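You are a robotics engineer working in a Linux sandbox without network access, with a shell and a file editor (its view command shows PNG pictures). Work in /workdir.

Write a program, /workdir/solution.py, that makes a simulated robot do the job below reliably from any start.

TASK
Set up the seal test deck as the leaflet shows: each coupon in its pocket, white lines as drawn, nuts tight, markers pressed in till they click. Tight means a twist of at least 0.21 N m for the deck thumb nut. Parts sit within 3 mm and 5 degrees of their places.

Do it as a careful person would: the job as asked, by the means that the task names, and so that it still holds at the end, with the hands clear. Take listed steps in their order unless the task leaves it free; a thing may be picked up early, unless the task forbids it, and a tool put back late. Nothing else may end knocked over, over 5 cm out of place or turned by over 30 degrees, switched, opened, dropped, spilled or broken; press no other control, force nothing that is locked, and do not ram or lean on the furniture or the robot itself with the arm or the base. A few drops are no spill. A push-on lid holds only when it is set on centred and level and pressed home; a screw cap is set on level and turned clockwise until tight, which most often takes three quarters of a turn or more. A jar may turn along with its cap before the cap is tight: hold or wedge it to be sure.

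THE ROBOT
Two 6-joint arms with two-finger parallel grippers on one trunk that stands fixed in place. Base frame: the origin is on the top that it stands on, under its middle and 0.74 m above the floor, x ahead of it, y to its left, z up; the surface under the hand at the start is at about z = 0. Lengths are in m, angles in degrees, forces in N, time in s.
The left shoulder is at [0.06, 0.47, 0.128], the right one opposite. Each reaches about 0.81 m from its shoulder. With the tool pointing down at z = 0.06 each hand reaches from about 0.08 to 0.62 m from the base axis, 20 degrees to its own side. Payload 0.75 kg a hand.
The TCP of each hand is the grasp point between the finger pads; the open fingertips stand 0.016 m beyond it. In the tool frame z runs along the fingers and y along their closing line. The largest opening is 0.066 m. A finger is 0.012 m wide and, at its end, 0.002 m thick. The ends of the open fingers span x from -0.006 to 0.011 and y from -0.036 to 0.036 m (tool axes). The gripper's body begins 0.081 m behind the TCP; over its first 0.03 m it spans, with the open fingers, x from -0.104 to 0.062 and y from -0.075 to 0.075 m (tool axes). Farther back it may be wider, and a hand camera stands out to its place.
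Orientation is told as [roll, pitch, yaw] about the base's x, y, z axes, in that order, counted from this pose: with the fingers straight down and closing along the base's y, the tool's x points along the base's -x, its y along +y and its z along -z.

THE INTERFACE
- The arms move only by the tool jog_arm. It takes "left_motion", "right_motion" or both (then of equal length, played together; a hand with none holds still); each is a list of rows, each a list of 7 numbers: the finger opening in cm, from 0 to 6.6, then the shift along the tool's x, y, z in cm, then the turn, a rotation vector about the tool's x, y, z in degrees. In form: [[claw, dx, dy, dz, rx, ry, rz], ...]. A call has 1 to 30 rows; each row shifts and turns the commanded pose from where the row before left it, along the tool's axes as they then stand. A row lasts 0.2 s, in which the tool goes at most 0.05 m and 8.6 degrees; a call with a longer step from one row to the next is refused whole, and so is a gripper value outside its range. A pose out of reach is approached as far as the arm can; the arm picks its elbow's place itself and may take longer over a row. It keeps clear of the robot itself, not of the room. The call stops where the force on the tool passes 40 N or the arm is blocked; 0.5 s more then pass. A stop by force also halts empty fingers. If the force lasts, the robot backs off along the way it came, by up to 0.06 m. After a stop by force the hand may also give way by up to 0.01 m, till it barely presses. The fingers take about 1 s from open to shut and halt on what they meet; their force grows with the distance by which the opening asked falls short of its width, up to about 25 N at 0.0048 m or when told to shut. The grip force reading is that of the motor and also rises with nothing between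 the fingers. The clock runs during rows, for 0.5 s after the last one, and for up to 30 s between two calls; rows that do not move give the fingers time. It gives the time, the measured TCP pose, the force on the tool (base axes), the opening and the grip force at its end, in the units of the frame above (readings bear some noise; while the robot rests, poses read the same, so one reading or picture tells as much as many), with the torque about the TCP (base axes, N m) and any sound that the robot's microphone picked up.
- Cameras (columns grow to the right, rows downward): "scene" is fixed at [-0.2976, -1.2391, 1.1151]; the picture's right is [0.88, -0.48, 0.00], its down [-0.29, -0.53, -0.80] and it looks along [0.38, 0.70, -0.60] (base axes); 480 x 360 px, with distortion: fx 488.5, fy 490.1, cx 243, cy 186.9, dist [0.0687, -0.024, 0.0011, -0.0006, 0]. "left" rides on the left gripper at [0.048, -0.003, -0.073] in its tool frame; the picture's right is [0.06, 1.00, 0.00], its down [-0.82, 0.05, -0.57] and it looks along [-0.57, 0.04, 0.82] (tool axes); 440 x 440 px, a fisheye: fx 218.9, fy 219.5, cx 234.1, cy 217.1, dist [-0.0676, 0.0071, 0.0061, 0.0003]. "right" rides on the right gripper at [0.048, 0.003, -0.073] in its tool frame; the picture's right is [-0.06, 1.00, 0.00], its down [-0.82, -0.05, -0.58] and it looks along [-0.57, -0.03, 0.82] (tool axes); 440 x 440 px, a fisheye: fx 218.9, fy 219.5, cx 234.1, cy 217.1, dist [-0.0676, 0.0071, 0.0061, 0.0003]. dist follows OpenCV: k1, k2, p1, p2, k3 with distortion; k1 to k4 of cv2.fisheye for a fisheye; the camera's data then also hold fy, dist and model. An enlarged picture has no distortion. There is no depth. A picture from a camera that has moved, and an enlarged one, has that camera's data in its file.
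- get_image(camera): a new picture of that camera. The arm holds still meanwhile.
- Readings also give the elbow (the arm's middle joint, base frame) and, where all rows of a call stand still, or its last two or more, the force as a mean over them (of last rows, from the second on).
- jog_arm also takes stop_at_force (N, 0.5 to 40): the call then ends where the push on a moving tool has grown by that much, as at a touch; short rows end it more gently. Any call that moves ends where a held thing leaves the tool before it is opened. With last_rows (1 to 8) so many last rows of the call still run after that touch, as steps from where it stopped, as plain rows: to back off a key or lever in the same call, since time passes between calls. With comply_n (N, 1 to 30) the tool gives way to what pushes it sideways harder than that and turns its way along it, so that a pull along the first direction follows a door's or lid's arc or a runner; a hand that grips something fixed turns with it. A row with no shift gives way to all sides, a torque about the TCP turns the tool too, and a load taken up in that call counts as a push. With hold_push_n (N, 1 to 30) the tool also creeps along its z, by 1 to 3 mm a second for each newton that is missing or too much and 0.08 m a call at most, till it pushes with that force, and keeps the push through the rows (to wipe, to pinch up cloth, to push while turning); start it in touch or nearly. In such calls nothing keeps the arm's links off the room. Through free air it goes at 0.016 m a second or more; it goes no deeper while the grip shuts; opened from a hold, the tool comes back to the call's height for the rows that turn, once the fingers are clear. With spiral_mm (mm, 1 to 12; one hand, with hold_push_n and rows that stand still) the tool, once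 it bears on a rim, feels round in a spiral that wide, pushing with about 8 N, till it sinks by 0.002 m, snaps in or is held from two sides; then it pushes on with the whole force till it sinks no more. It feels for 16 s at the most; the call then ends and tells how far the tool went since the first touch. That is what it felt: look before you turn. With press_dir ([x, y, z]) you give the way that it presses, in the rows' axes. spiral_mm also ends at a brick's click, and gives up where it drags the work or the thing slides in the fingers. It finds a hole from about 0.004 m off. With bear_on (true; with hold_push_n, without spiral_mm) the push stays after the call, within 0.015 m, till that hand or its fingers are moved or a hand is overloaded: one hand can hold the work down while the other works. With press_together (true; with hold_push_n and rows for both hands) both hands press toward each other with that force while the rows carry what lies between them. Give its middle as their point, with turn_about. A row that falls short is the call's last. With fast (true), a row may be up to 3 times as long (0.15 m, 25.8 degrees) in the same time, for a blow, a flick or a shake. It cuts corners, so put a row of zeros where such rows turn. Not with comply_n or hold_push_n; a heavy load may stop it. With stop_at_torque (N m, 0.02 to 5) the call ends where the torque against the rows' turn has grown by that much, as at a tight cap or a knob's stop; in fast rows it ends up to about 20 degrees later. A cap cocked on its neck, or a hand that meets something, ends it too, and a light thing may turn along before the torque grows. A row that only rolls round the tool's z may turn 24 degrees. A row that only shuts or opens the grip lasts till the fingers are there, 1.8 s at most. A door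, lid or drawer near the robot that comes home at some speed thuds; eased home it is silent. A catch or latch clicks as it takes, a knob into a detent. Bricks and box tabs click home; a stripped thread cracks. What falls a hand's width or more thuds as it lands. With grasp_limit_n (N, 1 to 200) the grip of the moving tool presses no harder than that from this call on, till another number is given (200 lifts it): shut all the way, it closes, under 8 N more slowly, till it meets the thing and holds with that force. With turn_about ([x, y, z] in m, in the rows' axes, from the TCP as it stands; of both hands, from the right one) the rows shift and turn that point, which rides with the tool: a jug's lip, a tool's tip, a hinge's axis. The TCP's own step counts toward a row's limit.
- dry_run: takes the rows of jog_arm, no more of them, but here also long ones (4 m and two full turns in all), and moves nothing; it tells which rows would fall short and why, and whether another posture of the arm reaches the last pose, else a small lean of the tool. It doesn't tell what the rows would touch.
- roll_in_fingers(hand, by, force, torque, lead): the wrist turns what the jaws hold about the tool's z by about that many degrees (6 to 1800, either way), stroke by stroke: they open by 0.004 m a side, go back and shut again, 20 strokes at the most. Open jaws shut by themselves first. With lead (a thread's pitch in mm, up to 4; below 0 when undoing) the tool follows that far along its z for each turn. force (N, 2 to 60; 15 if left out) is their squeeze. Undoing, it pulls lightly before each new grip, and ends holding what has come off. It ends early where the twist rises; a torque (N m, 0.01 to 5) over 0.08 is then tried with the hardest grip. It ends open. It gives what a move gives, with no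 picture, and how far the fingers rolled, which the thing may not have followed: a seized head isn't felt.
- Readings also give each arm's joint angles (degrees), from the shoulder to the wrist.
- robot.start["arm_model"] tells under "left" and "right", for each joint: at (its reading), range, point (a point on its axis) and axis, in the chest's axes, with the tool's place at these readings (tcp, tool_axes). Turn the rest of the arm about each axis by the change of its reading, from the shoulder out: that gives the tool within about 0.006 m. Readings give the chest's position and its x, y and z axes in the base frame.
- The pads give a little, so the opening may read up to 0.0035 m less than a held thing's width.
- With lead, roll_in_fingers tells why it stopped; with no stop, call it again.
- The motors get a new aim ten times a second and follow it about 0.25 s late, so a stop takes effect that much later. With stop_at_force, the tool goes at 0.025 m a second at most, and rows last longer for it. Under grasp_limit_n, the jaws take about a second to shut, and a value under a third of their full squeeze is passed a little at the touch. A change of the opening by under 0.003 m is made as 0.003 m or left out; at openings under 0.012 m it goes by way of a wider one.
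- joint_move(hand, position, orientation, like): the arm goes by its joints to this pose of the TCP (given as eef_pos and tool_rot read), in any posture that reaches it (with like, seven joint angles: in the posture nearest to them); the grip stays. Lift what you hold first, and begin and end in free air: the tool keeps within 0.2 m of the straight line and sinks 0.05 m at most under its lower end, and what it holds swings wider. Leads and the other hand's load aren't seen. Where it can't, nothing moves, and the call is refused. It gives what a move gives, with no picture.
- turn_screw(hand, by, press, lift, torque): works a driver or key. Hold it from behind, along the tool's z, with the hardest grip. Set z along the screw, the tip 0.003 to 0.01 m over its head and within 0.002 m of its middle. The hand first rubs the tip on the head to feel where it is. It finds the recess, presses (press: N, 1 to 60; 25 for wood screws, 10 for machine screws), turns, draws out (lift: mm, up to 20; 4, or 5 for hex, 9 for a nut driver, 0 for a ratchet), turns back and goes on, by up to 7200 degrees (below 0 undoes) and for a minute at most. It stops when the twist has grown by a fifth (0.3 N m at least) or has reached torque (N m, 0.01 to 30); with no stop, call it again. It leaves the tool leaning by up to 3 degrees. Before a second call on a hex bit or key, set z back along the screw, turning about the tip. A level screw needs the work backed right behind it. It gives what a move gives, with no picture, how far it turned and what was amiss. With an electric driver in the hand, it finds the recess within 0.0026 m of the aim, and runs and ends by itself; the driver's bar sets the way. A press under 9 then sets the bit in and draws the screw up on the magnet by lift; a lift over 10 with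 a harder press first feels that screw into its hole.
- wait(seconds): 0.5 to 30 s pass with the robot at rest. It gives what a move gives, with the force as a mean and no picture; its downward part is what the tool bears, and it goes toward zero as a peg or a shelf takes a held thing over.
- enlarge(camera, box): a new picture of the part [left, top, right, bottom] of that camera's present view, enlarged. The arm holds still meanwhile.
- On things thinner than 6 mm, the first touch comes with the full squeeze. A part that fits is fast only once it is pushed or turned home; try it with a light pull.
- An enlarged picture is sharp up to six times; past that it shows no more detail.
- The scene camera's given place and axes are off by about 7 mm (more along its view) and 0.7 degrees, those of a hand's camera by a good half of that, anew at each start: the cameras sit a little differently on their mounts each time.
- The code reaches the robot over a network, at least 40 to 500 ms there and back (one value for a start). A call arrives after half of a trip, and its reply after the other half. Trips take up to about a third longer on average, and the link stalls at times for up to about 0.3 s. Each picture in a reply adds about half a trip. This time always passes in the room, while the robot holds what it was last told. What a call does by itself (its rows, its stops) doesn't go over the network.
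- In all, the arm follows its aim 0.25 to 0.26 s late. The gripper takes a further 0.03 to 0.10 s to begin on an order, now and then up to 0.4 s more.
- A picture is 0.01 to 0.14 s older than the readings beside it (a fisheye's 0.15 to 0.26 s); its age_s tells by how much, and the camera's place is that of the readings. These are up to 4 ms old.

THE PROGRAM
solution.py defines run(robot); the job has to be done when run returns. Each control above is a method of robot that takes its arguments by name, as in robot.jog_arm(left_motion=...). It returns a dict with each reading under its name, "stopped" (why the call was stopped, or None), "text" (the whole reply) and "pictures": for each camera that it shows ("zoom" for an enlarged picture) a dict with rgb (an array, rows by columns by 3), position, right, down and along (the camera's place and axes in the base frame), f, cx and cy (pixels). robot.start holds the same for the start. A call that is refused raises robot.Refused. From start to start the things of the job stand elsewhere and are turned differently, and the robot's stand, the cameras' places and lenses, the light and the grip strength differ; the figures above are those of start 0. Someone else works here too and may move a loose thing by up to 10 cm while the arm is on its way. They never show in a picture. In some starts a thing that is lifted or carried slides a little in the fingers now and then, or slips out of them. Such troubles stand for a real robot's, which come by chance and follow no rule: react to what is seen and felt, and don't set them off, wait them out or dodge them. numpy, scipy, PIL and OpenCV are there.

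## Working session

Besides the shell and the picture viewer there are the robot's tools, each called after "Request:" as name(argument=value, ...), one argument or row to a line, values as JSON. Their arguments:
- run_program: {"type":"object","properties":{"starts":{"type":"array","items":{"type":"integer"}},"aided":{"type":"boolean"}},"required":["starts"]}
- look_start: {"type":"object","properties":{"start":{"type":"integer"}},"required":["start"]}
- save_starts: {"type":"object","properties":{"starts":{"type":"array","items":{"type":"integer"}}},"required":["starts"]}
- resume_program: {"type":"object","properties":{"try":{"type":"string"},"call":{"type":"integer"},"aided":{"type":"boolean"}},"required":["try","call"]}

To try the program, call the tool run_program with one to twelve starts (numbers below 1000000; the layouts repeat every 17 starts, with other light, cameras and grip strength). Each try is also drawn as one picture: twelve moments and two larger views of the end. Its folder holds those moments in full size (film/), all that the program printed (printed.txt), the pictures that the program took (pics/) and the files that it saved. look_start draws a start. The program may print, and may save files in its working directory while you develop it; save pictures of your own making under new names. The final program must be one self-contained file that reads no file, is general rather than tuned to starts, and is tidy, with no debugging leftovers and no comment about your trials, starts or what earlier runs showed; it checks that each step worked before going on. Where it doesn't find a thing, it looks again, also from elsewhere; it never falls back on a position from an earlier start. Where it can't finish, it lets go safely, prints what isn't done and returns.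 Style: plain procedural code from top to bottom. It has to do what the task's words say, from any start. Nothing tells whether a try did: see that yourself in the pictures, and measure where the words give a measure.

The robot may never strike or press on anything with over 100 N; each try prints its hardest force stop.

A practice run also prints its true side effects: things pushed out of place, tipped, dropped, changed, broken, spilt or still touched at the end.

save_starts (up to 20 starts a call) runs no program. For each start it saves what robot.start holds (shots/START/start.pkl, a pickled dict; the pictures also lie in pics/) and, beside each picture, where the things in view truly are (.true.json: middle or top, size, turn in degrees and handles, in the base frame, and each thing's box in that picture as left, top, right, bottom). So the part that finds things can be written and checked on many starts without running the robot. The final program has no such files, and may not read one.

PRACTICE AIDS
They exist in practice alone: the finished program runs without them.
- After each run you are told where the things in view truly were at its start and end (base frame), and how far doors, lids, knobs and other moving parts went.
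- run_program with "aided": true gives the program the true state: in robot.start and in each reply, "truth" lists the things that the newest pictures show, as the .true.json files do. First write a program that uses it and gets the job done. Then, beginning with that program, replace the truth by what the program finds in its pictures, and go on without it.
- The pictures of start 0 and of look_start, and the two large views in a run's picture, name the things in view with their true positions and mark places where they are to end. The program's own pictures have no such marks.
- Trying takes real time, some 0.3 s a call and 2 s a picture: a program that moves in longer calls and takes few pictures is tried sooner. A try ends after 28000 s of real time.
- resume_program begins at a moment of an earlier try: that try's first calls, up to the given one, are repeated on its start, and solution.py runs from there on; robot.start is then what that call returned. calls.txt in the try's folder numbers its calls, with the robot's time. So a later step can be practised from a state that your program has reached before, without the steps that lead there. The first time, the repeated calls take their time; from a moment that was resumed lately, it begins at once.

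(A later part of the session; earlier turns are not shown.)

```bash
cd /workdir && cat src/c_vision.py src/d_arm.py
```

```text
from b_shapes import *
# ---------------------------------------------------------------- pictures

def camera_pose(p):
    return pose(Rotation.from_matrix(np.c_[p["right"], p["down"], p["along"]]).as_matrix(), p["position"])


def prepared(p, grey=0):
    """A picture with its lens, its gradients, its tints as against grey and the mask of its usable pixels."""
    pic = dict(rgb=p["rgb"], f=np.array([p["f"], p.get("fy", p["f"])]), c=np.array([p["cx"], p["cy"]]),
               k=p["dist"] if p.get("model") == "fisheye" else None, T=camera_pose(p))
    pic["id"] = p.get("id")  #DEV
    img = cv2.GaussianBlur(np.log(pic["rgb"].astype(np.float32) + 20), (0, 0), 0.8)
    pic["gx"], pic["gy"] = (cv2.Sobel(img, cv2.CV_32F, a, 1 - a, scale=1 / 8) for a in (1, 0))
    r, g, b = np.log(cv2.GaussianBlur(pic["rgb"].astype(np.float32), (0, 0), 0.8) + 4).transpose(2, 0, 1)
    pic["tint"] = np.dstack([r - g, b - g, (r + g + b) / 3]) - np.float32(grey)
    pic["free"] = np.full(img.shape[:2], pic["k"] is None, np.uint8)
    if pic["k"] is not None:
        cv2.circle(pic["free"], tuple(int(x) for x in pic["c"]), 218, 1, -1)
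    pic["noise"] = float(np.percentile(np.linalg.norm(pic["gx"], axis=2)[pic["free"] > 0], 35))
    return pic


def project(pic, points):
    X = apply(inv(pic["T"]), points)
    if pic["k"] is None:
        return X[..., :2] / np.maximum(X[..., 2:], 1e-3) * pic["f"] + pic["c"]
    r = np.maximum(np.linalg.norm(X[..., :2], axis=-1, keepdims=True), 1e-9)
    t = np.minimum(np.arctan2(r, X[..., 2:]), 1.5)
    return X[..., :2] / r * t * np.polyval(np.r_[pic["k"][::-1], 1], t * t) * pic["f"] + pic["c"]


def rays(pic, uv):
    m = (np.asarray(uv, float) - pic["c"]) / pic["f"]
    if pic["k"] is not None:
        r = np.maximum(np.linalg.norm(m, axis=-1, keepdims=True), 1e-9)
        t = np.linspace(0, 1.5, 400)
        m = m / r * np.tan(np.interp(r, t * np.polyval(np.r_[pic["k"][::-1], 1], t * t), t))
    return unit(np.concatenate([m, np.ones_like(m[..., :1])], -1)) @ pic["T"][:3, :3].T


def on_plane(pic, uv, z):
    d = rays(pic, uv)
    return pic["T"][:3, 3] + d * (z - pic["T"][2, 3]) / np.minimum(d[..., 2:], -1e-3)


def sample(img, uv):
    grid = uv.reshape(len(uv), -1, 2).astype(np.float32)
    return cv2.remap(img, grid[..., 0], grid[..., 1], cv2.INTER_LINEAR).reshape(uv.shape[:-1] + img.shape[2:])


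def silhouette(pic, solids, T, grow=0):
    """Mask of the pixels that convex solids cover."""
    mask = np.zeros(pic["free"].shape, np.uint8)
    for corners in solids:
        outline = cv2.convexHull(np.round(project(pic, apply(T, corners)).clip(-5000, 5000) * 8).astype(np.int32))
        cv2.fillConvexPoly(mask, outline, 1, shift=3)
    return cv2.dilate(mask, np.ones((2 * grow + 1, 2 * grow + 1))) if grow else mask


def finger_section(z, opening, side):
    x0, x1, inner, outer = (np.interp(-z, -FINGER[:, 0], FINGER[:, k]) for k in range(1, 5))
    return [(x, side * (opening / 2 + y * MM) / MM, z) for x in np.linspace(x0, x1, 5) for y in (inner, outer)]


def mask_hand(pic, tool, opening):
    """Takes the fingers and their rail out of a picture's usable pixels."""
    levels = np.linspace(16, -68, 13)
    solids = [np.array(finger_section(a, opening, side) + finger_section(b, opening, side)) * MM
              for side in (1, -1) for a, b in zip(levels, levels[1:])]
    solids += [box(21, 8, -80, -64, 0, y) * MM for y in range(-72, 73, 16)]
    ahead = [s for s in solids if apply(inv(pic["T"]) @ tool, s)[:, 2].min() > 0.004]
    pic["free"][silhouette(pic, ahead, tool, 2 + int(pic["f"][0] / 160)) > 0] = 0


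def hidden(points, eye, planes, slack):
    """Which points lie behind or inside any of the convex solids, seen from eye."""
    out = np.zeros(len(points), bool)
    for eq in planes:
        a, b = points @ eq[:, :3].T + eq[:, 3] + slack, eq[:, :3] @ eye + eq[:, 3] + slack
        t = a / np.where(np.abs(a - b) < 1e-12, 1e-12, a - b)
        out |= np.where(a > b, t, 0).max(1).clip(0) < np.where(a <= b, t, 1).min(1).clip(None, 1)
    return out


def hidden_in_deck(points, eye):
    """Which points of the deck its top hides: those low in a pocket that aren't seen through the mouth."""
    x, y, _ = (points + (eye - points) * ((DECK_TOP * MM - points[:, 2:]) / (eye[2] - points[:, 2:]))).T / MM
    through = np.any([(np.abs(x - px) < 24.6) & (np.abs(y - py) < 24.6) for px, py in POCKETS], 0)
    return (np.abs(points[:, 2] - POCKET_FLOOR * MM) < 0.005) & ~through


def visible_edges(model, T, pic, cover=()):
    """The model's edge samples that show in a picture; cover lists (model, pose) of things that may hide them."""
    E = model["edges"]
    eye = apply(inv(T), pic["T"][:3, 3])
    front = [((eye - E[:, :3]) * E[:, k:k + 3]).sum(1) > 0 for k in (6, 9)]
    E = E[np.where(E[:, 12] > 0, front[0] | front[1], front[0] != front[1])]
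    if len(E):
        uv = project(pic, apply(T, E[:, :3]))
        E = E[(sample(pic["free"], uv) > 0) & (np.minimum(uv, pic["free"].shape[::-1] - uv).min(1) > 4)]
    if model is DECK:
        E = E[~hidden_in_deck(E[:, :3], eye) & ~hidden(E[:, :3], eye, model["planes"][1:], 0.0003)]
    else:
        E = E[~hidden(E[:, :3], eye, model["planes"], 0.0003)]
    for other, place in cover:
        E = E[~hidden(apply(inv(place) @ T, E[:, :3]), apply(inv(place), pic["T"][:3, 3]), other["planes"], -0.001)]
    return E


def coloured(model, T, pic):
    """Mask of the pixels that should have a part's own colour."""
    mask = silhouette(pic, model["solids"][:1 if model["kind"] == "marker" else None], T)
    if len(model["white"]) and not hidden(model["white"], apply(inv(T), pic["T"][:3, 3]), model["planes"], 0.0005).all():
        mask[silhouette(pic, model["lines"], T) > 0] = 0
    return mask


def edge_peaks(pic, uv, normal, reach, mask=None):
    """Offsets and strengths of the picture's edges along each normal; weaker where their sides don't agree with the mask."""
    steps = np.arange(-reach, reach + 1.0)
    tangent = normal[:, ::-1] * [-1, 1]
    line = uv[:, None] + steps[None, :, None] * normal[:, None]
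    gx, gy = (sum(sample(pic[g], line + k * tangent[:, None]) for k in (-1.5, 0, 1.5)) / 3 for g in ("gx", "gy"))
    nx, ny = normal[:, None, None, 0], normal[:, None, None, 1]
    across, along = np.linalg.norm(gx * nx + gy * ny, axis=2), np.linalg.norm(gy * nx - gx * ny, axis=2)
    a, b, c = across[:, :-2], across[:, 1:-1], across[:, 2:]
    peak = (b > a) & (b >= c) & (sample(pic["free"], line)[:, 1:-1] > 0)
    offset = steps[1:-1] + np.where(peak, 0.5 * (a - c) / np.minimum(a - 2 * b + c, -1e-9), 0)
    strength = np.where(peak, b - 1.5 * along[:, 1:-1] - 1.5 * pic["noise"], 0).clip(0)
    strength /= strength + 0.02
    if mask is not None:
        side = normal * (2.2 if pic["k"] is not None else 3.5)
        expected = [sample(mask.astype(np.float32), uv + s * side)[:, None] for s in (1, -1)]
        observed = [sample(pic["like"], line[:, 1:-1] + s * side[:, None]) for s in (1, -1)]
        change = ((observed[0] - observed[1]) * (expected[0] - expected[1])).clip(0)
        strength = np.where(peak, np.maximum(strength, change), 0)
        strength *= 1 - pic["trust"] * np.maximum(*[np.abs(e - o) for e, o in zip(expected, observed)])
    best = np.argsort(-strength, 1)[:, :5]
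    return np.take_along_axis(offset, best, 1), np.take_along_axis(strength, best, 1)


def belief(mm, degrees):
    """Information matrix of a pose that is known to so many mm and degrees (one number, or one for each axis)."""
    return np.diag(np.r_[np.ones(3) * mm * MM, np.radians(np.ones(3) * degrees)] ** -2.0)


def fit(model, T, pics, widths, prior, cover=(), anchor=None):
    """Fits a model's edges to pictures, looking so many pixels wide in turn. Gives pose, score and information."""
    anchor = T if anchor is None else anchor
    score, H = 0.0, prior
    for width in widths:
        views = []
        for pic in pics:
            E = visible_edges(model, T, pic, cover)
            if len(E) > 5:
                P = apply(T, E[:, :3])
                uv = project(pic, P)
                D = np.stack([project(pic, P + 1e-5 * e) - uv for e in np.eye(3)], 2) / 1e-5
                tangent = np.einsum("nij,nj->ni", D, E[:, 3:6] @ T[:3, :3].T)
                weight = E[:, 13] * np.linalg.norm(tangent, axis=1) / np.linalg.norm(D, axis=(1, 2)) * 1.41
                normal = unit(tangent)[:, ::-1] * [1, -1]
                g = np.einsum("ni,nij->nj", normal, D)
                views.append((pic, E[:, :3], uv, normal, weight, np.c_[g, np.cross(P - T[:3, 3], g)],
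                              *edge_peaks(pic, uv, normal, int(2.5 * width + 3), coloured(model, T, pic) if "like" in pic else None)))
        if not views:
            return T, 0.0, prior
        for _ in range(4):
            H, b, found, total = prior.copy(), prior @ gap(T, anchor), 0.0, 0.0
            for pic, P, uv, normal, weight, J, offset, strength in views:
                miss = offset - ((project(pic, apply(T, P)) - uv) * normal).sum(1)[:, None]
                like = strength * np.exp(-0.5 * (miss / width) ** 2)
                share = like ** 2 / ((like ** 2).sum(1, keepdims=True) + 0.03) * weight[:, None] / (4 * width ** 2)
                H += J.T @ (J * share.sum(1)[:, None])
                b += J.T @ (share * miss).sum(1)
                found, total = found + like.max(1) @ weight, total + weight.sum()
            T, score = nudged(T, np.linalg.solve(H, b)), found / (total + 5)
    return T, score, H
from c_vision import *
# ---------------------------------------------------------------- the arms

UPPER_ARM, FOREARM, HAND_LENGTH, CROOK = 0.30594, 0.3, 0.1997, 11.31
FLANGE = np.array([[0.0, 0, 1], [0, 1, 0], [-1, 0, 0]])
JOINT_LOW, JOINT_HIGH = np.array([-170, -98, 26, -160, 12, -168]), np.array([170, 67, 160, 160, 122, 168])
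OPEN = 0.066


def skeleton(arm, q):
    """Elbow, wrist and tool pose at the six joint angles q."""
    R = rot(EZ, q[0]) @ rot(EY, q[1] + CROOK)
    elbow = arm["shoulder"] + R[:, 2] * UPPER_ARM
    R = R @ rot(EY, q[2] - CROOK - 90)
    wrist = elbow + R[:, 0] * FOREARM
    R = R @ rot(EX, q[3]) @ rot(EY, q[4]) @ rot(EX, q[5])
    return elbow, wrist, pose(R @ FLANGE, wrist + R[:, 0] * HAND_LENGTH)


def fk(arm, q):
    return skeleton(arm, q)[2]


def ik(arm, T):
    """Joint angles for a tool pose; the arm is stretched toward a pose that lies beyond its reach."""
    w = T[:3, 3] - T[:3, 2] * HAND_LENGTH - arm["shoulder"]
    c = np.clip((w @ w - UPPER_ARM ** 2 - FOREARM ** 2) / (2 * UPPER_ARM * FOREARM), -1, 1)
    bend = np.arccos(c)
    lean = np.arctan2(np.hypot(w[0], w[1]), w[2]) - np.arctan2(FOREARM * np.sin(bend), UPPER_ARM + FOREARM * c)
    W = (rot(EZ, heading(w)) @ rot(EY, np.degrees(lean + bend) - 90)).T @ T[:3, :3] @ FLANGE.T
    return np.r_[heading(w), np.degrees(lean) - CROOK, np.degrees(bend) + CROOK,
                 np.degrees([np.arctan2(W[1, 0], -W[2, 0]), np.arccos(np.clip(W[0, 0], -1, 1)), np.arctan2(W[0, 1], W[0, 2])])]


def joint_room(arm, T):
    """Degrees between the joints and their nearest limit at a true tool pose; negative out of reach."""
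    q = ik(arm, T) - arm["offsets"]
    return min((q - JOINT_LOW).min(), (JOINT_HIGH - q).min())


def tool(arm):
    """Where the tool truly is."""
    return fk(arm, arm["q"] + arm["offsets"])


def read_pose(reply, hand):
    R = Rotation.from_euler("xyz", reply[hand + "_tool_rot"], degrees=True).as_matrix()
    return pose(R @ TOOL_DOWN, reply[hand + "_eef_pos"])


def take_readings(arm, reply):
    arm["q"] = ik(arm, read_pose(reply, arm["hand"]))
    arm["width"] = reply[arm["hand"] + "_gripper_width"]
    arm["force"] = np.array(reply[arm["hand"] + "_wrist_force"])
    return reply


def new_arm(robot, hand):
    side = 1 if hand == "left" else -1
    mount = inv(read_pose(robot.start, hand)) @ camera_pose(robot.start["pictures"][hand])
    arm = dict(robot=robot, hand=hand, side=side, shoulder=np.array([0.06, 0.47 * side, 0.128]), given_mount=mount,
               mount=mount, offsets=np.zeros(6), slack=np.zeros(6), opening=OPEN, held=None, grey=np.zeros(3))
    take_readings(arm, robot.start)
    return arm


def jog(arm, rows, **options):
    rows = [[float(x) for x in row] for row in rows]
    return take_readings(arm, arm["robot"].jog_arm(**{arm["hand"] + "_motion": rows}, **options))


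def still(arm, count):
    return [[100 * arm["opening"]] + [0] * 6] * count


def step_row(arm, A, B):
    step = inv(A) @ B
    return np.r_[100 * arm["opening"], 100 * step[:3, 3], np.degrees(logm(step[:3, :3]))]


def paced(arm, way, speed):
    """Joint angles row by row along a way of joint angles, at so many m a row, eased in and out."""
    way = np.vstack([np.linspace(a, b, 2 + int(np.abs(b - a).max() / 4))[:-1] for a, b in zip(way, way[1:])] + [way[-1]])
    poses = [fk(arm, q) for q in way]
    steps = np.array([gap(A, B) for A, B in zip(poses, poses[1:])])
    effort = np.cumsum(np.max([np.linalg.norm(steps[:, :3], axis=1) / speed, np.linalg.norm(steps[:, 3:], axis=1) / 0.12,
                               np.abs(np.diff(way, axis=0)).max(1) / 9], 0) + 1e-9)
    count = int(effort[-1] + min(3, 1 + 4 * effort[-1]))
    pace = np.minimum(np.minimum(np.arange(1, count + 1) / 2, np.arange(count, 0, -1) / 3), 1)
    marks = np.cumsum(pace) / pace.sum() * effort[-1]
    return np.array([np.interp(marks, np.r_[0, effort], column) for column in way.T]).T


def follow(arm, way, speed=0.035, **options):
    """Moves through true joint angles, leading each joint by its friction. Tells whether it got to the end."""
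    first, lead = arm["q"], arm["slack"]
    reach = np.linalg.norm(skeleton(arm, way[-1])[1] - arm["shoulder"])
    friction = np.array([0.2, 1.1 * reach - 0.05, 0.22, 0.08, 0.1, 0.22])
    q, aim, rows = first, fk(arm, first + lead), []
    for goal in paced(arm, [first] + [q - arm["offsets"] for q in way], speed):
        lead = np.clip(lead + 6 * (goal - q), -friction, friction)
        rows.append(step_row(arm, aim, fk(arm, goal + lead)))
        q, aim = goal, fk(arm, goal + lead)
    rows += still(arm, 1)
    for k in range(0, len(rows), 30):
        reply = jog(arm, rows[k:k + 30], **options)
        if reply["stopped"] or "out of reach" in reply["text"]:
            log("  stop", arm["hand"], reply["stopped"], remarks(reply))  #DEV
            arm["slack"] = np.zeros(6)
            return False
    arm["slack"] = np.where(np.abs(q - first) > 3, lead, np.clip(q + lead - arm["q"], -friction, friction))
    return True


def straight(arm, A, B):
    d = gap(A, B)
    return [ik(arm, nudged(A, d * s)) for s in np.linspace(0, 1, 2 + int(np.linalg.norm(d[:3]) / 0.01))[1:]]


def glide(arm, T, speed=0.02, **options):
    return follow(arm, straight(arm, tool(arm), T), speed, **options)


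def settle(arm, T, mm=1.0, tries=5):
    """Corrects until the readings put the tool within so many mm of T. Small misses are partly scatter."""
    for left in range(tries, -1, -1):
        miss = gap(tool(arm), T)
        size = max(np.linalg.norm(miss[:3]) / MM, 1.5 * np.degrees(np.linalg.norm(miss[3:])))
        log("   settle", np.round(miss[:3] / MM, 1), np.round(np.degrees(miss[3:]), 2), level=2)  #DEV
        if size < mm or not left:
            return size < mm + 2.5
        if not glide(arm, nudged(tool(arm), miss * np.interp(size, (1, 5), (0.55, 0.95))), 0.01):
            return False


def set_fingers(arm, opening):
    arm["opening"] = float(np.clip(opening, 0, OPEN))
    return jog(arm, still(arm, 3))


def look(arm):
    """A picture of the hand's camera, with its true pose and the fingers masked."""
    pic = prepared(arm["robot"].get_image(camera=arm["hand"])["pictures"][arm["hand"]], arm["grey"])
    pic["q"] = arm["q"] = ik(arm, pic["T"] @ inv(arm["given_mount"]))
    pic["T"] = tool(arm) @ arm["mount"]
    mask_hand(pic, tool(arm), arm["width"])
    tag(pic, arm)  #DEV
    return pic


def enlarge(arm, wide, points, margin=0.008):
    """An enlarged picture of the points, which the wide picture was just taken of; None if they are out of view."""
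    uv = project(wide, points)
    middle = (uv.min(0) + uv.max(0)) / 2
    half = max(37, np.ptp(uv, axis=0).max() / 2 + margin * wide["f"][0] / np.linalg.norm(points.mean(0) - wide["T"][:3, 3]))
    if np.linalg.norm(middle - wide["c"]) > 200 or half > 150:
        return None
    middle = np.clip(middle, half, 440 - half)
    reply = arm["robot"].enlarge(camera=arm["hand"], box=[float(x) for x in np.r_[middle - half, middle + half]])
    pic = prepared(reply["pictures"]["zoom"], arm["grey"])
    pic["q"], pic["T"] = wide["q"], wide["T"] @ inv(fk(arm, wide["q"]) @ arm["given_mount"]) @ pic["T"]
    mask_hand(pic, tool(arm), arm["width"])
    tag(pic, arm)  #DEV
    return pic
```

```bash
cd /workdir && cat src/e_ways.py src/f_calib.py
```

```text
from d_arm import *
# ---------------------------------------------------------------- free ways

def lattice(x, y, z, spacing=14):
    """Points on the faces of a box given by its three spans."""
    grid = np.array(np.meshgrid(*[np.linspace(a, b, 2 + int((b - a) / spacing)) for a, b in (x, y, z)])).reshape(3, -1).T
    return grid[((grid == grid.min(0)) | (grid == grid.max(0))).any(1)] * MM


HAND_BODY = np.vstack([lattice((-21, 21), (-75, 75), (-100, -68), 20), lattice((30, 62), (-16, 16), (-100, -72)),
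                       lattice((-104, -30), (-35, 35), (-145, -95), 20), lattice((-35, 35), (-40, 40), (-190, -110), 30)])
FINGER_POINTS = np.array([p for z in (16, 13, 9, 5, 0, -6, -12, -19, -27, -35, -46, -57) for p in finger_section(z, 0, 1)]) * MM


def block(T, corners):
    """An obstacle: the box round the corners of a thing at pose T, as the way into its frame and its half sizes."""
    low, high = corners.min(0), corners.max(0)
    return np.c_[inv(T @ pose(p=(low + high) / 2))[:3], (high - low) / 2]


def distances(points, radii, blocks):
    """For each obstacle, its distance from the nearest of some balls."""
    blocks = np.array(blocks, np.float32)
    d = np.abs(blocks[:, :, :3] @ points.T.astype(np.float32) + blocks[:, :, 3:4]) - blocks[:, :, 4:]
    return (np.sqrt((d.clip(0) ** 2).sum(1)) + d.max(1).clip(None, 0) - radii).min(1)


def clearances(arm, q, opening, blocks, load=np.zeros((0, 3))):
    """For each obstacle, the room that the arm has at joint angles q, with a load given in the tool frame."""
    elbow, wrist, T = skeleton(arm, q)
    finger = FINGER_POINTS + EY * opening / 2
    points = np.vstack([apply(T, np.vstack([finger, finger * [1, -1, 1], load, HAND_BODY])), np.linspace(wrist, elbow, 8)])
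    radii = np.repeat([0, 0.008, 0.045], [2 * len(finger) + len(load), len(HAND_BODY), 8])
    return distances(points, radii, blocks)


def raised(arm, T, height):
    """Joint angles that put the tool at least so high over T, drawn in where the arm's reach ends."""
    T = shifted(T, EZ * max(0, height - T[2, 3]))
    reach = T[:3, 3] - T[:3, 2] * HAND_LENGTH - arm["shoulder"]
    T = shifted(T, -unit(reach * [1, 1, 0]) * 1.3 * max(0, np.linalg.norm(reach) - 0.598))
    return np.clip(ik(arm, T), JOINT_LOW + arm["offsets"], JOINT_HIGH + arm["offsets"])


def holding(arm):
    return abs(arm["width"] + 0.001 - arm["held"]["width"]) < 0.0045


def travel(arm, T, blocks):
    """Takes the tool up, across and down to T, as low as leaves room. Tells whether it arrived."""
    load = np.zeros((0, 3)) if arm["held"] is None else apply(arm["held"]["in_tool"], arm["held"]["model"]["edges"][::12, :3])
    for _ in range(3):
        here = tool(arm)
        ends = np.minimum(*[clearances(arm, ik(arm, P), arm["width"], blocks, load) for P in (here, T)])
        for height in np.arange(min(here[2, 3], T[2, 3]), 0.3, 0.02):
            a, b = raised(arm, here, height), raised(arm, T, height)
            across = np.linspace(a, b, 3 + int(np.abs(b - a).max() / 4))
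            wanted = np.minimum(0.025, ends - 0.002) if np.abs(b - a).max() < 8 else 0.025
            if all((clearances(arm, q, arm["width"], blocks, load) > wanted).all() for q in across):
                break
        way = straight(arm, here, fk(arm, a)) + [b] + straight(arm, fk(arm, b), T)
        if follow(arm, way, 0.04 if arm["held"] is None else 0.03):
            return True
        if arm["held"] is not None and not holding(arm):
            break
        follow(arm, [raised(arm, tool(arm), tool(arm)[2, 3] + 0.04)], 0.02)
    return False


def parking(arm):
    return pose(tool_axes(0), [0.3, 0.47 * arm["side"], 0.24])


def viewpoints(arm, target, distance, blocks, yaws, leans=(0, 15, -15, 30, -30)):
    """Tool poses that show the target just below the fingertips, in reach and with room, the nearest first."""
    sight = rot(EY, -12) @ EZ
    found = []
    for yaw in yaws:
        for lean in leans:
            R = tool_axes(yaw, lean)
            T = pose(R, target - R @ (arm["mount"][:3, 3] + sight * distance))
            if within_reach(arm, T, 4) and clearances(arm, ik(arm, T), OPEN, blocks).min() > 0.02:
                found.append((np.abs(ik(arm, T) - arm["q"]).max() + 3 * abs(lean), T))
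    return [T for _, T in sorted(found, key=lambda item: item[0])]


def within_reach(arm, T, margin=0):
    return joint_room(arm, T) > margin
from e_ways import *
# ---------------------------------------------------------------- the deck, and the arms' errors

GRID = 0.003
GRID_CORNER = np.array([-0.05, -0.81])
GRID_POINTS = np.stack(np.meshgrid(np.arange(270), np.arange(540), indexing="ij"), -1) * GRID + GRID_CORNER

# Views of the deck for the left hand, mirrored for the right one: place of the tool, yaw, lean.
DECK_VIEWS = [((0.34, 0.10, 0.19), 0, -10), ((0.29, 0.08, 0.14), 25, 20), ((0.36, 0.13, 0.17), 75, -25),
              ((0.33, 0.15, 0.13), -45, 15), ((0.38, 0.20, 0.15), -90, 25), ((0.40, 0.12, 0.19), -110, -15),
              ((0.41, 0.11, 0.16), -160, 10)]


def from_above(pic, image, z):
    """An image of the picture's size laid out on the table's grid at height z, and where it is seen."""
    points = np.dstack([GRID_POINTS, np.full(GRID_POINTS.shape[:2], z)])
    uv = project(pic, points)
    steep = np.linalg.norm(points - pic["T"][:3, 3], axis=2) < 2.2 * (pic["T"][2, 3] - z)
    return sample(image, uv), (sample(pic["free"], uv) > 0) & steep


def strips(value, valid, length, width, count):
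    """The likeliest places of a strip that stands out from both its sides on the table's grid, as flat poses."""
    found, size = [], 640
    piece, flank = int(length / 4 / GRID), int(round(width / GRID)) + 1
    for yaw in range(0, 180, 5):
        M = cv2.getRotationMatrix2D((value.shape[1] / 2, value.shape[0] / 2), yaw, 1)
        M[:, 2] += (size - value.shape[1]) / 2, (size - value.shape[0]) / 2
        total, weight = (cv2.blur(cv2.warpAffine(a.astype(np.float32), M, (size, size)), (piece, max(2, flank - 2)))
                         for a in (value * valid, valid))
        mean = total / (weight + 1e-3)
        sides = np.maximum(*[np.roll(np.where(weight > 0.3, mean, -9), s * flank, 0) for s in (1, -1)])
        contrast = np.where((weight > 0.3) & (sides > -9), mean - sides, 0)
        pieces = np.array([np.roll(contrast, int(k * piece), 1) for k in (-1.5, -0.5, 0.5, 1.5)])
        score = pieces.min(0) + 0.5 * pieces.mean(0)
        for _ in range(2):
            _, best, _, (u, v) = cv2.minMaxLoc(score)
            column, row = cv2.invertAffineTransform(M) @ [u, v, 1]
            found.append((best, pose(rot(EZ, 90 - yaw), np.r_[np.array([row, column]) * GRID + GRID_CORNER, 0])))
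            cv2.circle(score, (u, v), piece, 0, -1)
    distinct = []
    for _, T in sorted(found, key=lambda item: -item[0]):
        if all(np.linalg.norm(T[:3, 3] - other[:3, 3]) > 2 * width for other in distinct):
            distinct.append(T)
    return distinct[:count]


def find_deck(pic, guess=None, cover=()):
    """The deck's pose in a wide picture, from a guess or else from its red label; None if it doesn't show."""
    def best_of(starts, widths):
        fits = [fit(DECK, T, [pic], widths, belief(15, 4), cover)[:2] for T in starts]
        fits = [(T, score) for T, score in fits if T[2, 2] > 0.975 and len(visible_edges(DECK, T, pic, cover)) > 350]
        return max(fits, key=lambda item: item[1], default=(starts[0], 0))

    T, score = (None, 0) if guess is None else best_of([guess], (8, 5, 3, 1.5, 1))
    if score < 0.47:
        r, g, b = np.log(pic["rgb"].astype(np.float32) + 8).transpose(2, 0, 1)
        labels = strips(*from_above(pic, (r - g - np.abs(g - b)).clip(-0.1, 0.6), DECK_TOP * MM), 0.11, 0.012, 2)
        starts = [label @ pose(rot(EZ, turn)) @ pose(p=-EX * LABEL_X * MM) for label in labels for turn in (90, -90)]
        T, _ = best_of(starts + ([] if T is None else [T]), (8, 5, 3, 1.5))
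        T, score = best_of([T] + [T @ pose(rot(axis, 3)) for axis in (EX, -EX, EY, -EY)], (5, 3, 1.5, 1))
    seen("deck", T, [pic], score)  #DEV
    return T if score > 0.35 else None


def measure_mount(arm, pics):
    """Where the camera truly sits on the hand, from the outline of the open fingers."""
    to_camera, edges = inv(arm["given_mount"]), []
    for side in (1, -1):
        (_, x0, x1, inner, outer), (z, a0, a1, far_inner, far_outer) = FINGER[:2]
        corners = np.array([(x0, inner, 16), (x1, inner, 16), (x1, outer, 16), (a0, far_inner, z), (a1, far_outer, z)])
        corners[:, 1] = side * (corners[:, 1] + arm["width"] / MM / 2)
        c = apply(to_camera, corners * MM) / MM
        for a, b, share in ((c[0], c[3], 0.9), (c[0], c[1], 0.9), (c[2], c[4], 0.6)):
            edges.append(strokes(a + 0.05 * (b - a), a + share * (b - a), -EZ, -EZ, True, 1.0))
    fingers = dict(edges=np.vstack(edges), planes=[])
    plain = [dict(pic, T=np.eye(4), free=np.ones_like(pic["free"])) for pic in pics]
    fits = [fit(fingers, pose(p=np.array([x, y, 0]) * MM), plain, (8, 5, 3, 2, 1, 0.7), belief(4, 0.2), anchor=np.eye(4))
            for x in (-4, 0, 4) for y in (-4, 0, 4)]
    T, score, H = max(fits, key=lambda item: item[1])
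    log("mount", arm["hand"], np.round(T[:3, 3] / MM, 1), np.round(np.degrees(logm(T[:3, :3])), 2), round(score, 2))  #DEV
    return inv(T), H


def solve_errors(arms, sights, mounts):
    """Sets the joint offsets and camera mounts that make all views agree on the deck, and gives the deck's pose."""
    def unpacked(x):
        errors = {hand: (x[k:k + 6], pose(expm(np.radians(x[k + 9:k + 12])), x[k + 6:k + 9] * MM))
                  for hand, k in zip(HANDS, (3, 15))}
        return pose(rot(EZ, x[2]), [x[0] * MM, x[1] * MM, 0]), errors

    def decks(errors):
        return [fk(arms[hand], q + errors[hand][0]) @ arms[hand]["given_mount"] @ errors[hand][1] @ in_camera
                for hand, q, in_camera in sights]

    def misses(x):
        deck, errors = unpacked(x)
        out = [gap(deck, T) / np.repeat([0.0015, 0.007], 3) for T in decks(errors)]
        for hand, (offsets, nudge) in errors.items():
            measured, H = mounts.get(hand, (np.eye(4), belief(4, 0.4)))
            out += [offsets / 3, 0.5 * np.linalg.cholesky(H).T @ gap(measured, nudge)]
        return np.concatenate(out)

    x = np.zeros(27)
    x[:3] = np.median([np.r_[T[:2, 3] / MM, heading(T[:3, 0])] for T in decks(unpacked(x)[1])], 0)
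    for scale in (30, 10, 5, 3, 3):
        r = misses(x)
        J = np.array([misses(x + 0.05 * e) - r for e in np.eye(27)]).T / 0.05
        weight = 1 / (1 + (r.reshape(-1, 6) ** 2).sum(1) / scale ** 2)
        weight[len(sights):] = 1
        weight = np.repeat(weight, 6)
        x -= np.linalg.solve(J.T @ (J * weight[:, None]), J.T @ (r * weight))
    deck, errors = unpacked(x)
    for hand, (offsets, nudge) in errors.items():
        arms[hand].update(offsets=offsets, mount=arms[hand]["given_mount"] @ nudge)
    log("solved", np.round(x, 1).tolist(), "misses", np.round(np.linalg.norm(misses(x).reshape(-1, 6), axis=1), 1).tolist())  #DEV
    return deck


def tour(arm, views, blocks):
    """Yields a picture from each view; the views are given for the left hand and mirrored for the right one."""
    for place, yaw, lean in views:
        travel(arm, pose(tool_axes(arm["side"] * yaw, lean), np.multiply(place, [1, arm["side"], 1])), blocks)
        yield look(arm)


def calibrate(arms, blocks):
    """Looks at the deck from many sides with each hand, and sets the arms' errors and the cameras' grey.
    Gives the deck's pose, or None, and the pictures."""
    sights, mounts, deck, pics = [], {}, None, {hand: [] for hand in HANDS}
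    for hand, arm in arms.items():
        tips = []
        for pic in tour(arm, DECK_VIEWS, blocks):
            pics[hand].append(pic)
            if len(pics[hand]) in (1, 4):
                tips.append(enlarge(arm, pic, apply(tool(arm), box(5, 40, -10, 16) * MM)))
        travel(arm, parking(arm), blocks)
        mounts[hand] = measure_mount(arm, pics[hand] + tips)
        for k, pic in enumerate(pics[hand]):
            pic["T"] = fk(arm, pic["q"] + arm["offsets"]) @ arm["mount"]
            T = find_deck(pic, deck)
            if T is not None:
                sights.append((hand, pic["q"], inv(pic["T"]) @ T))
            if sights and k in (0, 2, len(DECK_VIEWS) - 1):
                deck = solve_errors(arms, sights, mounts)
    if min(sum(hand == sight[0] for sight in sights) for hand in HANDS) < 3:
        return None, []
    for hand, arm in arms.items():
        for pic in pics[hand]:
            pic["T"] = fk(arm, pic["q"] + arm["offsets"]) @ arm["mount"]
        grey = np.median(np.vstack([pic["tint"][silhouette(pic, [box(55, 160, 17, 18, 10) * MM], deck) & pic["free"] > 0]
                                    for pic in pics[hand]]), 0)
        arm["grey"] = arm["grey"] + grey
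        for pic in pics[hand]:
            pic["tint"] -= grey
    return deck, pics["left"] + pics["right"]
```

```bash
cd /workdir && cat src/g_find.py src/h_plan.py
```

```text
from f_calib import *
# ---------------------------------------------------------------- finding things

# Hue, its tolerance and the least saturation of each colour, in log ratios against the deck's grey.
COLOURS = dict(red=(-9, 16, 0.5), pink=(21, 14, 0.33), purple=(65, 18, 0.3), blue=(123, 20, 0.3), green=(-146, 18, 0.4),
               yellow=(-81, 9, 0.5), orange=(-44, 15, 0.55), brass=(-72, 19, 0.47))
WORK_AREA = ((np.abs(GRID_POINTS - [0.37, 0]) < [0.34, 0.66]).all(2) & (np.linalg.norm(GRID_POINTS, axis=2) > 0.07)
             & (np.linalg.norm(np.abs(GRID_POINTS) - [0.05, 0.47], axis=2) > 0.125))


def likeness(tint, colour, usual):
    """How well each pixel has the colour, from 0 to 1; usual is the brightness of its surroundings."""
    a, b, bright = tint[..., 0], tint[..., 1], tint[..., 2] - usual
    strength = np.hypot(a, b)
    if colour == "black":
        return (-bright / 0.3 - 0.9).clip(0, 1) * (2 - strength / 0.13).clip(0, 1)
    if colour == "white":
        return (1.7 - np.hypot(a - 0.025, b + 0.06) / 0.045).clip(0, 1) * (2 + bright / 0.4).clip(0, 1)
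    hue, tolerance, least = COLOURS[colour]
    return (2 - 1.5 * np.abs(wrap(np.degrees(np.arctan2(b, a)) - hue)) / tolerance).clip(0, 1) * (0.5 + (strength - least) / 0.15).clip(0, 1)


def mosaic(pics, z):
    """The median tints of pictures on the table's grid at height z, and where any of them shows it."""
    layers = [from_above(pic, pic["tint"], z) for pic in pics]
    count = np.sum([shown for _, shown in layers], 0)
    stack = np.sort([np.where(shown[..., None], tint, 9) for tint, shown in layers], 0)
    middle = np.take_along_axis(stack, ((count - 1) // 2).clip(0)[None, :, :, None], 0)[0]
    return middle * (count > 0)[..., None].astype(np.float32), count > 0


def footprint(model, T, grow=0.0):
    """The cells of the table's grid under a thing."""
    mask = np.zeros(GRID_POINTS.shape[:2], np.uint8)
    cells = (apply(T, np.vstack(model["solids"]))[:, :2] - GRID_CORNER) / GRID
    cv2.fillConvexPoly(mask, cv2.convexHull(np.round(cells[:, ::-1]).astype(np.int32)), 1)
    return cv2.distanceTransform(1 - mask, cv2.DIST_L2, 3) <= grow / GRID


def find_rectangle(model, value, where, pics):
    """The pose of a piece of furniture, about square with the robot, whose value on the grid is high inside its outline."""
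    steps = np.stack(np.meshgrid(*[np.arange(-80, 81) * GRID] * 2, indexing="ij"), -1)
    starts = []
    for yaw in range(-6, 7, 2):
        outside = (np.abs(steps @ rot(EZ, yaw)[:2, :2]) - model["solids"][0][:, :2].max(0)).max(2)
        score = cv2.filter2D(value.astype(np.float32), -1, -np.sign(outside) * (np.abs(outside) < 0.015)) * where
        k = np.unravel_index(np.argmax(score), score.shape)
        starts.append((score[k], pose(rot(EZ, yaw), np.r_[GRID_POINTS[k], 0])))
    T = max(starts, key=lambda item: item[0])[1]
    near = sorted(pics, key=lambda pic: np.linalg.norm(pic["T"][:2, 3] - T[:2, 3]))[:8]
    return fit(model, T, near, (6, 3, 1.5), belief((10, 10, 1), (0.3, 0.3, 2)))[0]


def find_furniture(pics, deck):
    """Poses of the leaflet and the boards, which stand out from the wood, and of the bluish tote."""
    x, y = (GRID_POINTS - deck[:2, 3]).transpose(2, 0, 1)
    tint, shown = mosaic(pics, 0.09)
    bluish = ((tint[..., 1] - tint[..., 0]) / 0.12 - 0.6).clip(0, 1)
    found = dict(tote=find_rectangle(FURNITURE["tote"], (bluish - 0.5) * shown, y < -0.4, pics))
    tint, shown = mosaic(pics, 0.004)
    plain = (np.hypot(tint[..., 0] - 0.18, tint[..., 1] + 0.28) / 0.1 - 0.8).clip(0, 1) * ~footprint(DECK, deck, 0.003)
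    plain *= ~footprint(FURNITURE["tote"], found["tote"], 0.01)
    for name, where in dict(leaflet=x > 0.15, left_board=y > 0.25, right_board=y < -0.25, hose_board=y > 0.45).items():
        found[name] = find_rectangle(FURNITURE[name], (plain - 0.5) * shown, where, pics)
        plain *= ~footprint(FURNITURE[name], found[name], 0.003)
    return found


def ground(world, place):
    """The height of what a thing at this place lies on."""
    height = 0.0
    for model, T in fixed_things(world):
        low, high = model["solids"][0].min(0), model["solids"][0].max(0)
        p = apply(inv(T), np.r_[place[:2], 0])
        if high[2] < 0.03 and (p[:2] > low[:2]).all() and (p[:2] < high[:2]).all():
            height = high[2]
    return height


def fixed_things(world):
    return [(DECK, world["deck"])] + [(FURNITURE[name], T) for name, T in world["furniture"].items()]


def tall_things(world):
    return [(FURNITURE[name], world["furniture"][name]) for name in ("leaflet", "tote")]


def cropped(pic, place, radius):
    """The part of a picture round a place."""
    uv = project(pic, place + box(1, 1, -1, 1) * radius)
    (u0, v0), (u1, v1) = (np.clip(p, 0, pic["free"].shape[::-1]).astype(int) for p in (uv.min(0), uv.max(0)))
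    return dict(pic, c=pic["c"] - [u0, v0], **{key: pic[key][v0:v1, u0:u1] for key in ("rgb", "gx", "gy", "tint", "free")})


def showing(model, place, pics, cover, count):
    """The pictures that show a part at this place best, cut down to it, with the likeness of its colour."""
    radius, found = np.ptp(model["hull"], axis=0).max() / 2, []
    probes = place + lattice((-1, 1), (-1, 1), (0, 0), 1) / MM * min(radius, 0.04)
    for pic in pics:
        eye = pic["T"][:3, 3]
        clear = sample(pic["free"], project(pic, probes)) > 0
        for other, T in cover:
            clear &= ~hidden(apply(inv(T), probes), apply(inv(T), eye), other["planes"], 0.001)
        if clear.mean() > 0.3 and angle(eye - place, EZ) < 70:
            found.append((clear.mean() ** 2 * np.sqrt(unit(eye - place)[2]) * pic["f"][0] / np.linalg.norm(eye - place), pic))
    crops = [cropped(pic, place, radius + 0.02) for _, pic in sorted(found, key=lambda item: -item[0])[:count]]
    for pic in crops:
        pic["like"] = likeness(pic["tint"], model["colour"], np.percentile(pic["tint"][..., 2][pic["free"] > 0], 60)).astype(np.float32)
        pic["trust"] = dict(coupon=0.75 if model["colour"] in COLOURS else 0.4, nut=0.4, marker=0.4, bar=0.15)[model["kind"]]
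    return crops


def paint(model, T, pic, cover=()):
    """How well the colours in a picture from showing() bear out a part at pose T, about 1 at the best."""
    free = pic["free"] > 0
    for other, place in cover:
        free &= silhouette(pic, other["solids"], place, 1) == 0
    whole = silhouette(pic, model["solids"], T)
    inside = (silhouette(pic, model["solids"][:1], T) if model["kind"] == "marker" else whole) > 0
    around = cv2.dilate(whole, np.ones((3, 3)), iterations=int(0.005 * pic["f"][0] / np.linalg.norm(pic["T"][:3, 3] - T[:3, 3]))) > whole
    if min((inside & free).sum(), (around & free).sum()) < 10:
        return 0.0
    score = pic["like"][inside & free].mean() - 0.7 * pic["like"][around & free].mean()
    if len(model["white"]):
        uv = project(pic, apply(T, model["white"]))
        shown = sample(free.astype(np.uint8), uv) > 0
        if model["kind"] == "coupon":
            shown &= ~hidden(model["white"], apply(inv(T), pic["T"][:3, 3]), model["planes"], 0.0005)
        lighter = sample(pic["tint"], uv)[:, 2] - np.median(pic["tint"][..., 2][inside & free])
        score += 0.5 * ((lighter / 0.4).clip(0, 1) - 0.8) @ shown / len(shown)
    return score


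def recognise(world, model, place, pics):
    """The pose of a part that lies about at this place, in any of its ways of lying, and how sure that is."""
    crops = showing(model, place, pics, tall_things(world), 3)
    if not crops:
        return None, 0.0
    floor = ground(world, place)
    for _ in range(3):
        place = np.mean([centre_of_colour(pic, np.r_[place[:2], floor + 0.015], 0.6 * np.ptp(model["hull"][:, 0]) + 0.008) for pic in crops], 0)
    centre = model["solids"][0].mean(0) if model["kind"] == "marker" else model["middle"]
    starts = []
    for down in model["rests"]:
        guesses = []
        for yaw in range(0, 360 if abs(down[2]) < 0.99 else 360 // (model["turns"] or 24), 15):
            R = rot(EZ, yaw) @ swing(down, -EZ)
            T = pose(R, np.r_[(place - R @ centre)[:2], floor - (model["hull"] @ R[2]).min()])
            guesses.append((sum(paint(model, T, pic) for pic in crops[:2]), T))
        T = max(guesses, key=lambda item: item[0])[1]
        turns = (0, 180) if not model["turns"] and len(guesses) > 1 else range(0, 15 * len(guesses), 90) if down[2] < -0.99 else [0]
        starts += [pose(rot(EZ, turn), place) @ shifted(T, -place) for turn in turns]
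    return best_fit(world, model, starts, crops, (5, 3, 1.5, 1), belief((8, 8, 3), 8))


def centre_of_colour(pic, place, radius):
    """The middle of the colour within radius of a place, at that place's height."""
    rows, columns = np.nonzero(pic["like"] * pic["free"] > 0.5)
    points = on_plane(pic, np.c_[columns, rows], place[2])
    points = points[np.linalg.norm(points - place, axis=1) < radius]
    return points.mean(0) if len(points) else place


def turn_between(model, A, B):
    """Degrees between two poses of a part, its likeness in turns taken into account."""
    if not model["turns"]:
        return angle(A[:3, 2], B[:3, 2])
    return min(np.degrees(np.linalg.norm(logm(A[:3, :3] @ rot(EZ, turn) @ B[:3, :3].T))) for turn in range(0, 360, 360 // model["turns"]))


def best_fit(world, model, starts, crops, widths, prior, cover=()):
    """The best of the fits from some starting poses, with its score from edges, colours and how likely it lies so."""
    found = []
    for start in starts:
        T, edges, _ = fit(model, start, crops, widths, prior, cover)
        corners = apply(T, model["hull"])
        low = corners[np.argmin(corners[:, 2])]
        amiss = max(0, -low[2] - 0.003, low[2] - max(ground(world, p) for p in (low, T[:3, 3])) - 0.008)
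        unusual = model["kind"] != "marker" and T[2, 2] < 0.85
        colour = np.mean([paint(model, T, pic, cover) for pic in crops])
        score = 1.2 * edges + 0.15 * colour if model["kind"] == "bar" else 0.83 * edges + 0.5 * colour
        found.append((T, score - 20 * amiss - 0.08 * unusual))
    return max(found, key=lambda item: item[1])


def blobs(value, radius, count):
    """The places on the table's grid where a spot of about this radius stands out most."""
    response = cv2.GaussianBlur(value, (0, 0), 0.6 * radius / GRID) - cv2.GaussianBlur(value, (0, 0), 1.5 * radius / GRID)
    places = []
    for _ in range(count):
        _, best, _, (column, row) = cv2.minMaxLoc(response)
        if best > 0.06:
            places.append(np.r_[GRID_POINTS[row, column], 0.02])
        cv2.circle(response, (column, row), int(1.8 * radius / GRID), 0, -1)
    return places


def search(world, model, pics, view, others):
    """Poses and scores of what may be this part, best first; view is the pictures' mosaic, others the parts known."""
    tint, shown = view
    usual = cv2.medianBlur((tint[..., 2] * 50 + 160).clip(0, 255).astype(np.uint8), 41) / 50 - 3.2
    like = (likeness(tint, model["colour"], usual) * shown * WORK_AREA).astype(np.float32)
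    for other, T in others + tall_things(world):
        like[footprint(other, T, 0.004)] = 0
    if model["kind"] == "bar":
        starts = [shifted(T, EZ * z) @ pose(rot(EX, roll), EX * x) for T in strips(like, shown, 0.3, 0.03, 2)
                  for z, roll in ((0, 0), (0.016, 0), (0.008, 20), (0.008, -20)) for x in (-0.015, 0.015)]
        found = [best_fit(world, model, [T], crops, (8, 5, 3, 1.5, 1), belief((15, 15, 8), 10))
                 for T in starts for crops in [showing(model, T[:3, 3], pics, (), 4)] if crops]
    else:
        radius, count = dict(coupon=(0.023, 2), nut=(0.014, 4), marker=(0.014, 8))[model["kind"]]
        found = [recognise(world, model, place, pics) for place in blobs(like, radius, count)]
    return sorted([item for item in found if item[0] is not None], key=lambda item: -item[1])
from g_find import *
# ---------------------------------------------------------------- choosing grasps and where to set things down

def grip(height, width, pad, slants, quarters=(0, 2), cost=0.0, final=True):
    """Grasps with the pad point (mm, tool frame) on a part's axis, the fingers slanted against that axis."""
    return [dict(in_part=pose(rot(EZ, 90 * quarter) @ tool_axes(0, slant), EZ * height * MM) @ pose(p=np.multiply(pad, -MM)),
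                 width=width * MM, cost=cost, final=final) for quarter in quarters for slant in slants]


def both_ways(*slants):
    return [sign * slant for slant in slants for sign in (1, -1)]


TIP = (3.4, 0, 11)
GRASPS = dict(
    coupon=grip(15.5, 34, TIP, [0] + both_ways(10, 20, 30, 40, 50), range(4))
    + grip(3.8, 46, TIP, both_ways(105, 120, 135, 150), range(4), 1, False),
    nut=grip(21.5, 28.2, (0, 0, 2), [0], [0]) + grip(21.5, 28.2, (2.5, 0, 9), [0] + both_ways(12, 24, 36, 48, 60), [0], 0, False)
    + grip(7, 16.2, TIP, both_ways(115, 125, 135, 145), [0], 0, False),
    marker=grip(21, 14, (3.4, 0, 11.5), both_ways(38, 44, 50, 56), [0]),
    bar=grip(40, 12, (2, 0, 4), [0] + both_ways(10, 20, 30)) + grip(44, 48, (3, 0, 8), [0] + both_ways(15, 30, 45), (1, 3), 2))
GAP_TO_GRASP = 0.012
RELAY_COST = 2.5

ROOM = [block(np.eye(4), corners * MM) for corners in [box(900, 900, -100, 0), box(20, 420, 110, 210, 20)]]
ROOM += [block(pose(rot(EZ, turn), place), corners * MM) for turn in (0, 45) for place, corners in
         [((0, 0, 0), box(90, 40, 0, 600)), ((0, 0, 0), box(40, 90, 0, 600))]]
ROOM += [block(pose(rot(EZ, turn), (0.055, y, 0)), corners * MM) for turn in (0, 45) for y in (0.47, -0.47)
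         for corners in (box(112, 48, 0, 30), box(48, 112, 0, 30), box(65, 65, 0, 130))]
UNSEEN = [block(np.eye(4), corners * MM) for corners in (box(900, 900, 0, 75), box(170, 200, 0, 120, 360, -570))]
UNSEEN += [block(pose(rot(EY, 20), [0.52, 0, 0]), box(100, 340, 0, 285, 100) * MM)]


def obstacles(world, without=None):
    """Blocks for the table, the robot's body and all things known, the table first."""
    if world["furniture"] is None:
        return ROOM + UNSEEN
    things = [(model, T) for model, T in fixed_things(world) if model is not FURNITURE["leaflet"]]
    things += [(part["model"], part["T"]) for part in world["parts"] if part is not without and part["T"] is not None]
    return ROOM + [block(T, corners) for model, T in things for corners in model["solids"]] + [
        block(world["furniture"]["leaflet"] @ pose(rot(EY, 20), -EX * 0.0965), box(70, 210, 0, 282, 70) * MM),
        block(world["furniture"]["tote"], box(110, 70, 0, 120) * MM)]


def variants(model, T):
    """The poses in which a part looks as it does at T; a round part is rolled till its y is level."""
    if not model["turns"] and abs(T[2, 2]) < 0.9:
        T = T @ pose(rot(EZ, heading(T[2, :2])))
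    return [T @ pose(rot(EZ, turn)) for turn in range(0, 360, 360 // (model["turns"] or 24))]


def access(arm, T, opening, blocks):
    """What it costs to have the tool at T, and over it: little with joints and fingers well clear, inf if it can't be."""
    lean, cant = angle(T[:3, 2], -EZ), abs(90 - angle(T[:3, 1], EZ))
    if lean > 58 or cant > 27:
        return np.inf
    room = min(joint_room(arm, T), joint_room(arm, shifted(T, EZ * 0.03)))
    if room < 2:
        return np.inf
    space = clearances(arm, ik(arm, T), opening, blocks)
    if space.min() < -0.001:
        return np.inf
    tight = 1 - np.sort(space)[:3].clip(None, 0.012) / 0.012
    return 3 * (tight ** 3).sum() + 3 * max(0, 1 - room / 22) ** 2 + (lean / 45) ** 2 + (cant / 15) ** 2


def access_table(arms, model, T, blocks, spare=GAP_TO_GRASP):
    """For each hand and grasp the least cost of holding a part at pose T, and the variant of T that has it."""
    poses = variants(model, T)
    costs = np.array([[[access(arms[hand], P @ grasp["in_part"], grasp["width"] + spare, blocks) + grasp["cost"] / 2
                        for P in poses] for grasp in GRASPS[model["kind"]]] for hand in HANDS])
    return costs.min(2).ravel(), [poses[k] for k in costs.argmin(2).ravel()]


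def relay_poses(world, part, blocks):
    """Poses on the bare table, with room round them, that leave the part as upright as it is or more so."""
    model, spots, found = part["model"], [], []
    for y in (0.17, 0.06, -0.06, -0.17):
        places = [np.array([x, y + dy, 0.01]) for x in (0.17, 0.2, 0.23, 0.26) for dy in (0, -0.025, 0.025, -0.05, 0.05)]
        spots.append(max(places, key=lambda p: min(0.08, distances(p[None], 0, blocks[1:]).min()) - 0.1 * abs(p[0] - 0.22) - 0.1 * abs(p[1] - y)))
    rests = [down for down in model["rests"] if model["kind"] == "marker" and abs(down[2]) < 0.5
             or model["kind"] != "marker" and (down[2] < -0.99 or down[2] < 0.45 and part["T"][2, 2] < -0.4)]
    for spot in spots:
        for down in rests:
            if model["kind"] == "nut" and down[2] > -0.99:
                down = unit(down * [1, 1, 0])
            for yaw in range(0, 360 if down[2] > -0.99 else 360 // (model["turns"] or 24), 30):
                R = rot(EZ, yaw) @ swing(down, -EZ)
                T = pose(R, np.r_[(spot - R @ model["middle"])[:2], -(model["hull"] @ R[2]).min()])
                if distances(apply(T, model["edges"][::10, :3]), 0, blocks[1:]).min() > 0.012:
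                    found.append(T)
    return found


def plan(world, arms, part, goal):
    """The next move of a part toward its goal pose: hand, grasp, pose to take it in, pose to bring it to; or None."""
    model, blocks = part["model"], np.array(obstacles(world, part))
    grasps = GRASPS[model["kind"]] * 2
    sunk = EZ * np.clip(max(ground(world, p) - p[2] for p in apply(part["T"], model["hull"][::1 + len(model["hull"]) // 40])), 0, 0.005)
    pick, pick_poses = access_table(arms, model, shifted(part["T"], sunk), blocks)
    pick += part["doubts"]
    finish = access_table(arms, model, goal, blocks, 0.008)[0] + [0 if grasp["final"] else np.inf for grasp in grasps]
    onward, relays = np.full((1, len(grasps)), np.inf), []
    if (pick + finish).min() > pick.min() + finish.min() + RELAY_COST and pick.min() < np.inf:
        relays = relay_poses(world, part, blocks)
        table = np.array([access_table(arms, model, T, blocks)[0] for T in relays]).reshape(-1, len(grasps))
        for _ in range(2 * bool(relays)):
            onward = table + (table + np.minimum(finish, onward.min(0))).min(1, keepdims=True) + RELAY_COST
    total = pick + np.minimum(finish, onward.min(0))
    k = np.argmin(total)
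    if total[k] == np.inf:
        return None
    final = finish[k] <= onward[:, k].min()
    return dict(arm=arms[HANDS[2 * k // len(grasps)]], index=k, grasp=grasps[k], T=shifted(pick_poses[k], -sunk), final=final,
                target=goal if final else relays[np.argmin(onward[:, k])], cost=total[k], pick=pick[k])


def goal_pose(x, y, z, yaw=0):
    return pose(rot(EZ, yaw), np.array([x, y, z]) * MM)


# The leaflet's steps in their order: each part, and its pose on the deck.
STEPS = [(name, goal_pose(*POCKETS[k], POCKET_FLOOR, yaw)) for name, k, yaw in
         [("ramp", 0, -90), ("dome", 1, 0), ("barrel", 2, 90), ("step", 3, 0),
          ("flat", 5, 0), ("groove", 4, 90), ("ridge", 6, 0), ("cone", 7, 0)]]
STEPS += [("bar", goal_pose(0, 0, DECK_TOP, 90))] + [("nut", goal_pose(x, y, DECK_TOP + 12)) for x, y in STUDS]
STEPS += [("marker", goal_pose(x, y, DECK_TOP - 7)) for x, y in MARKER_HOLES]
```

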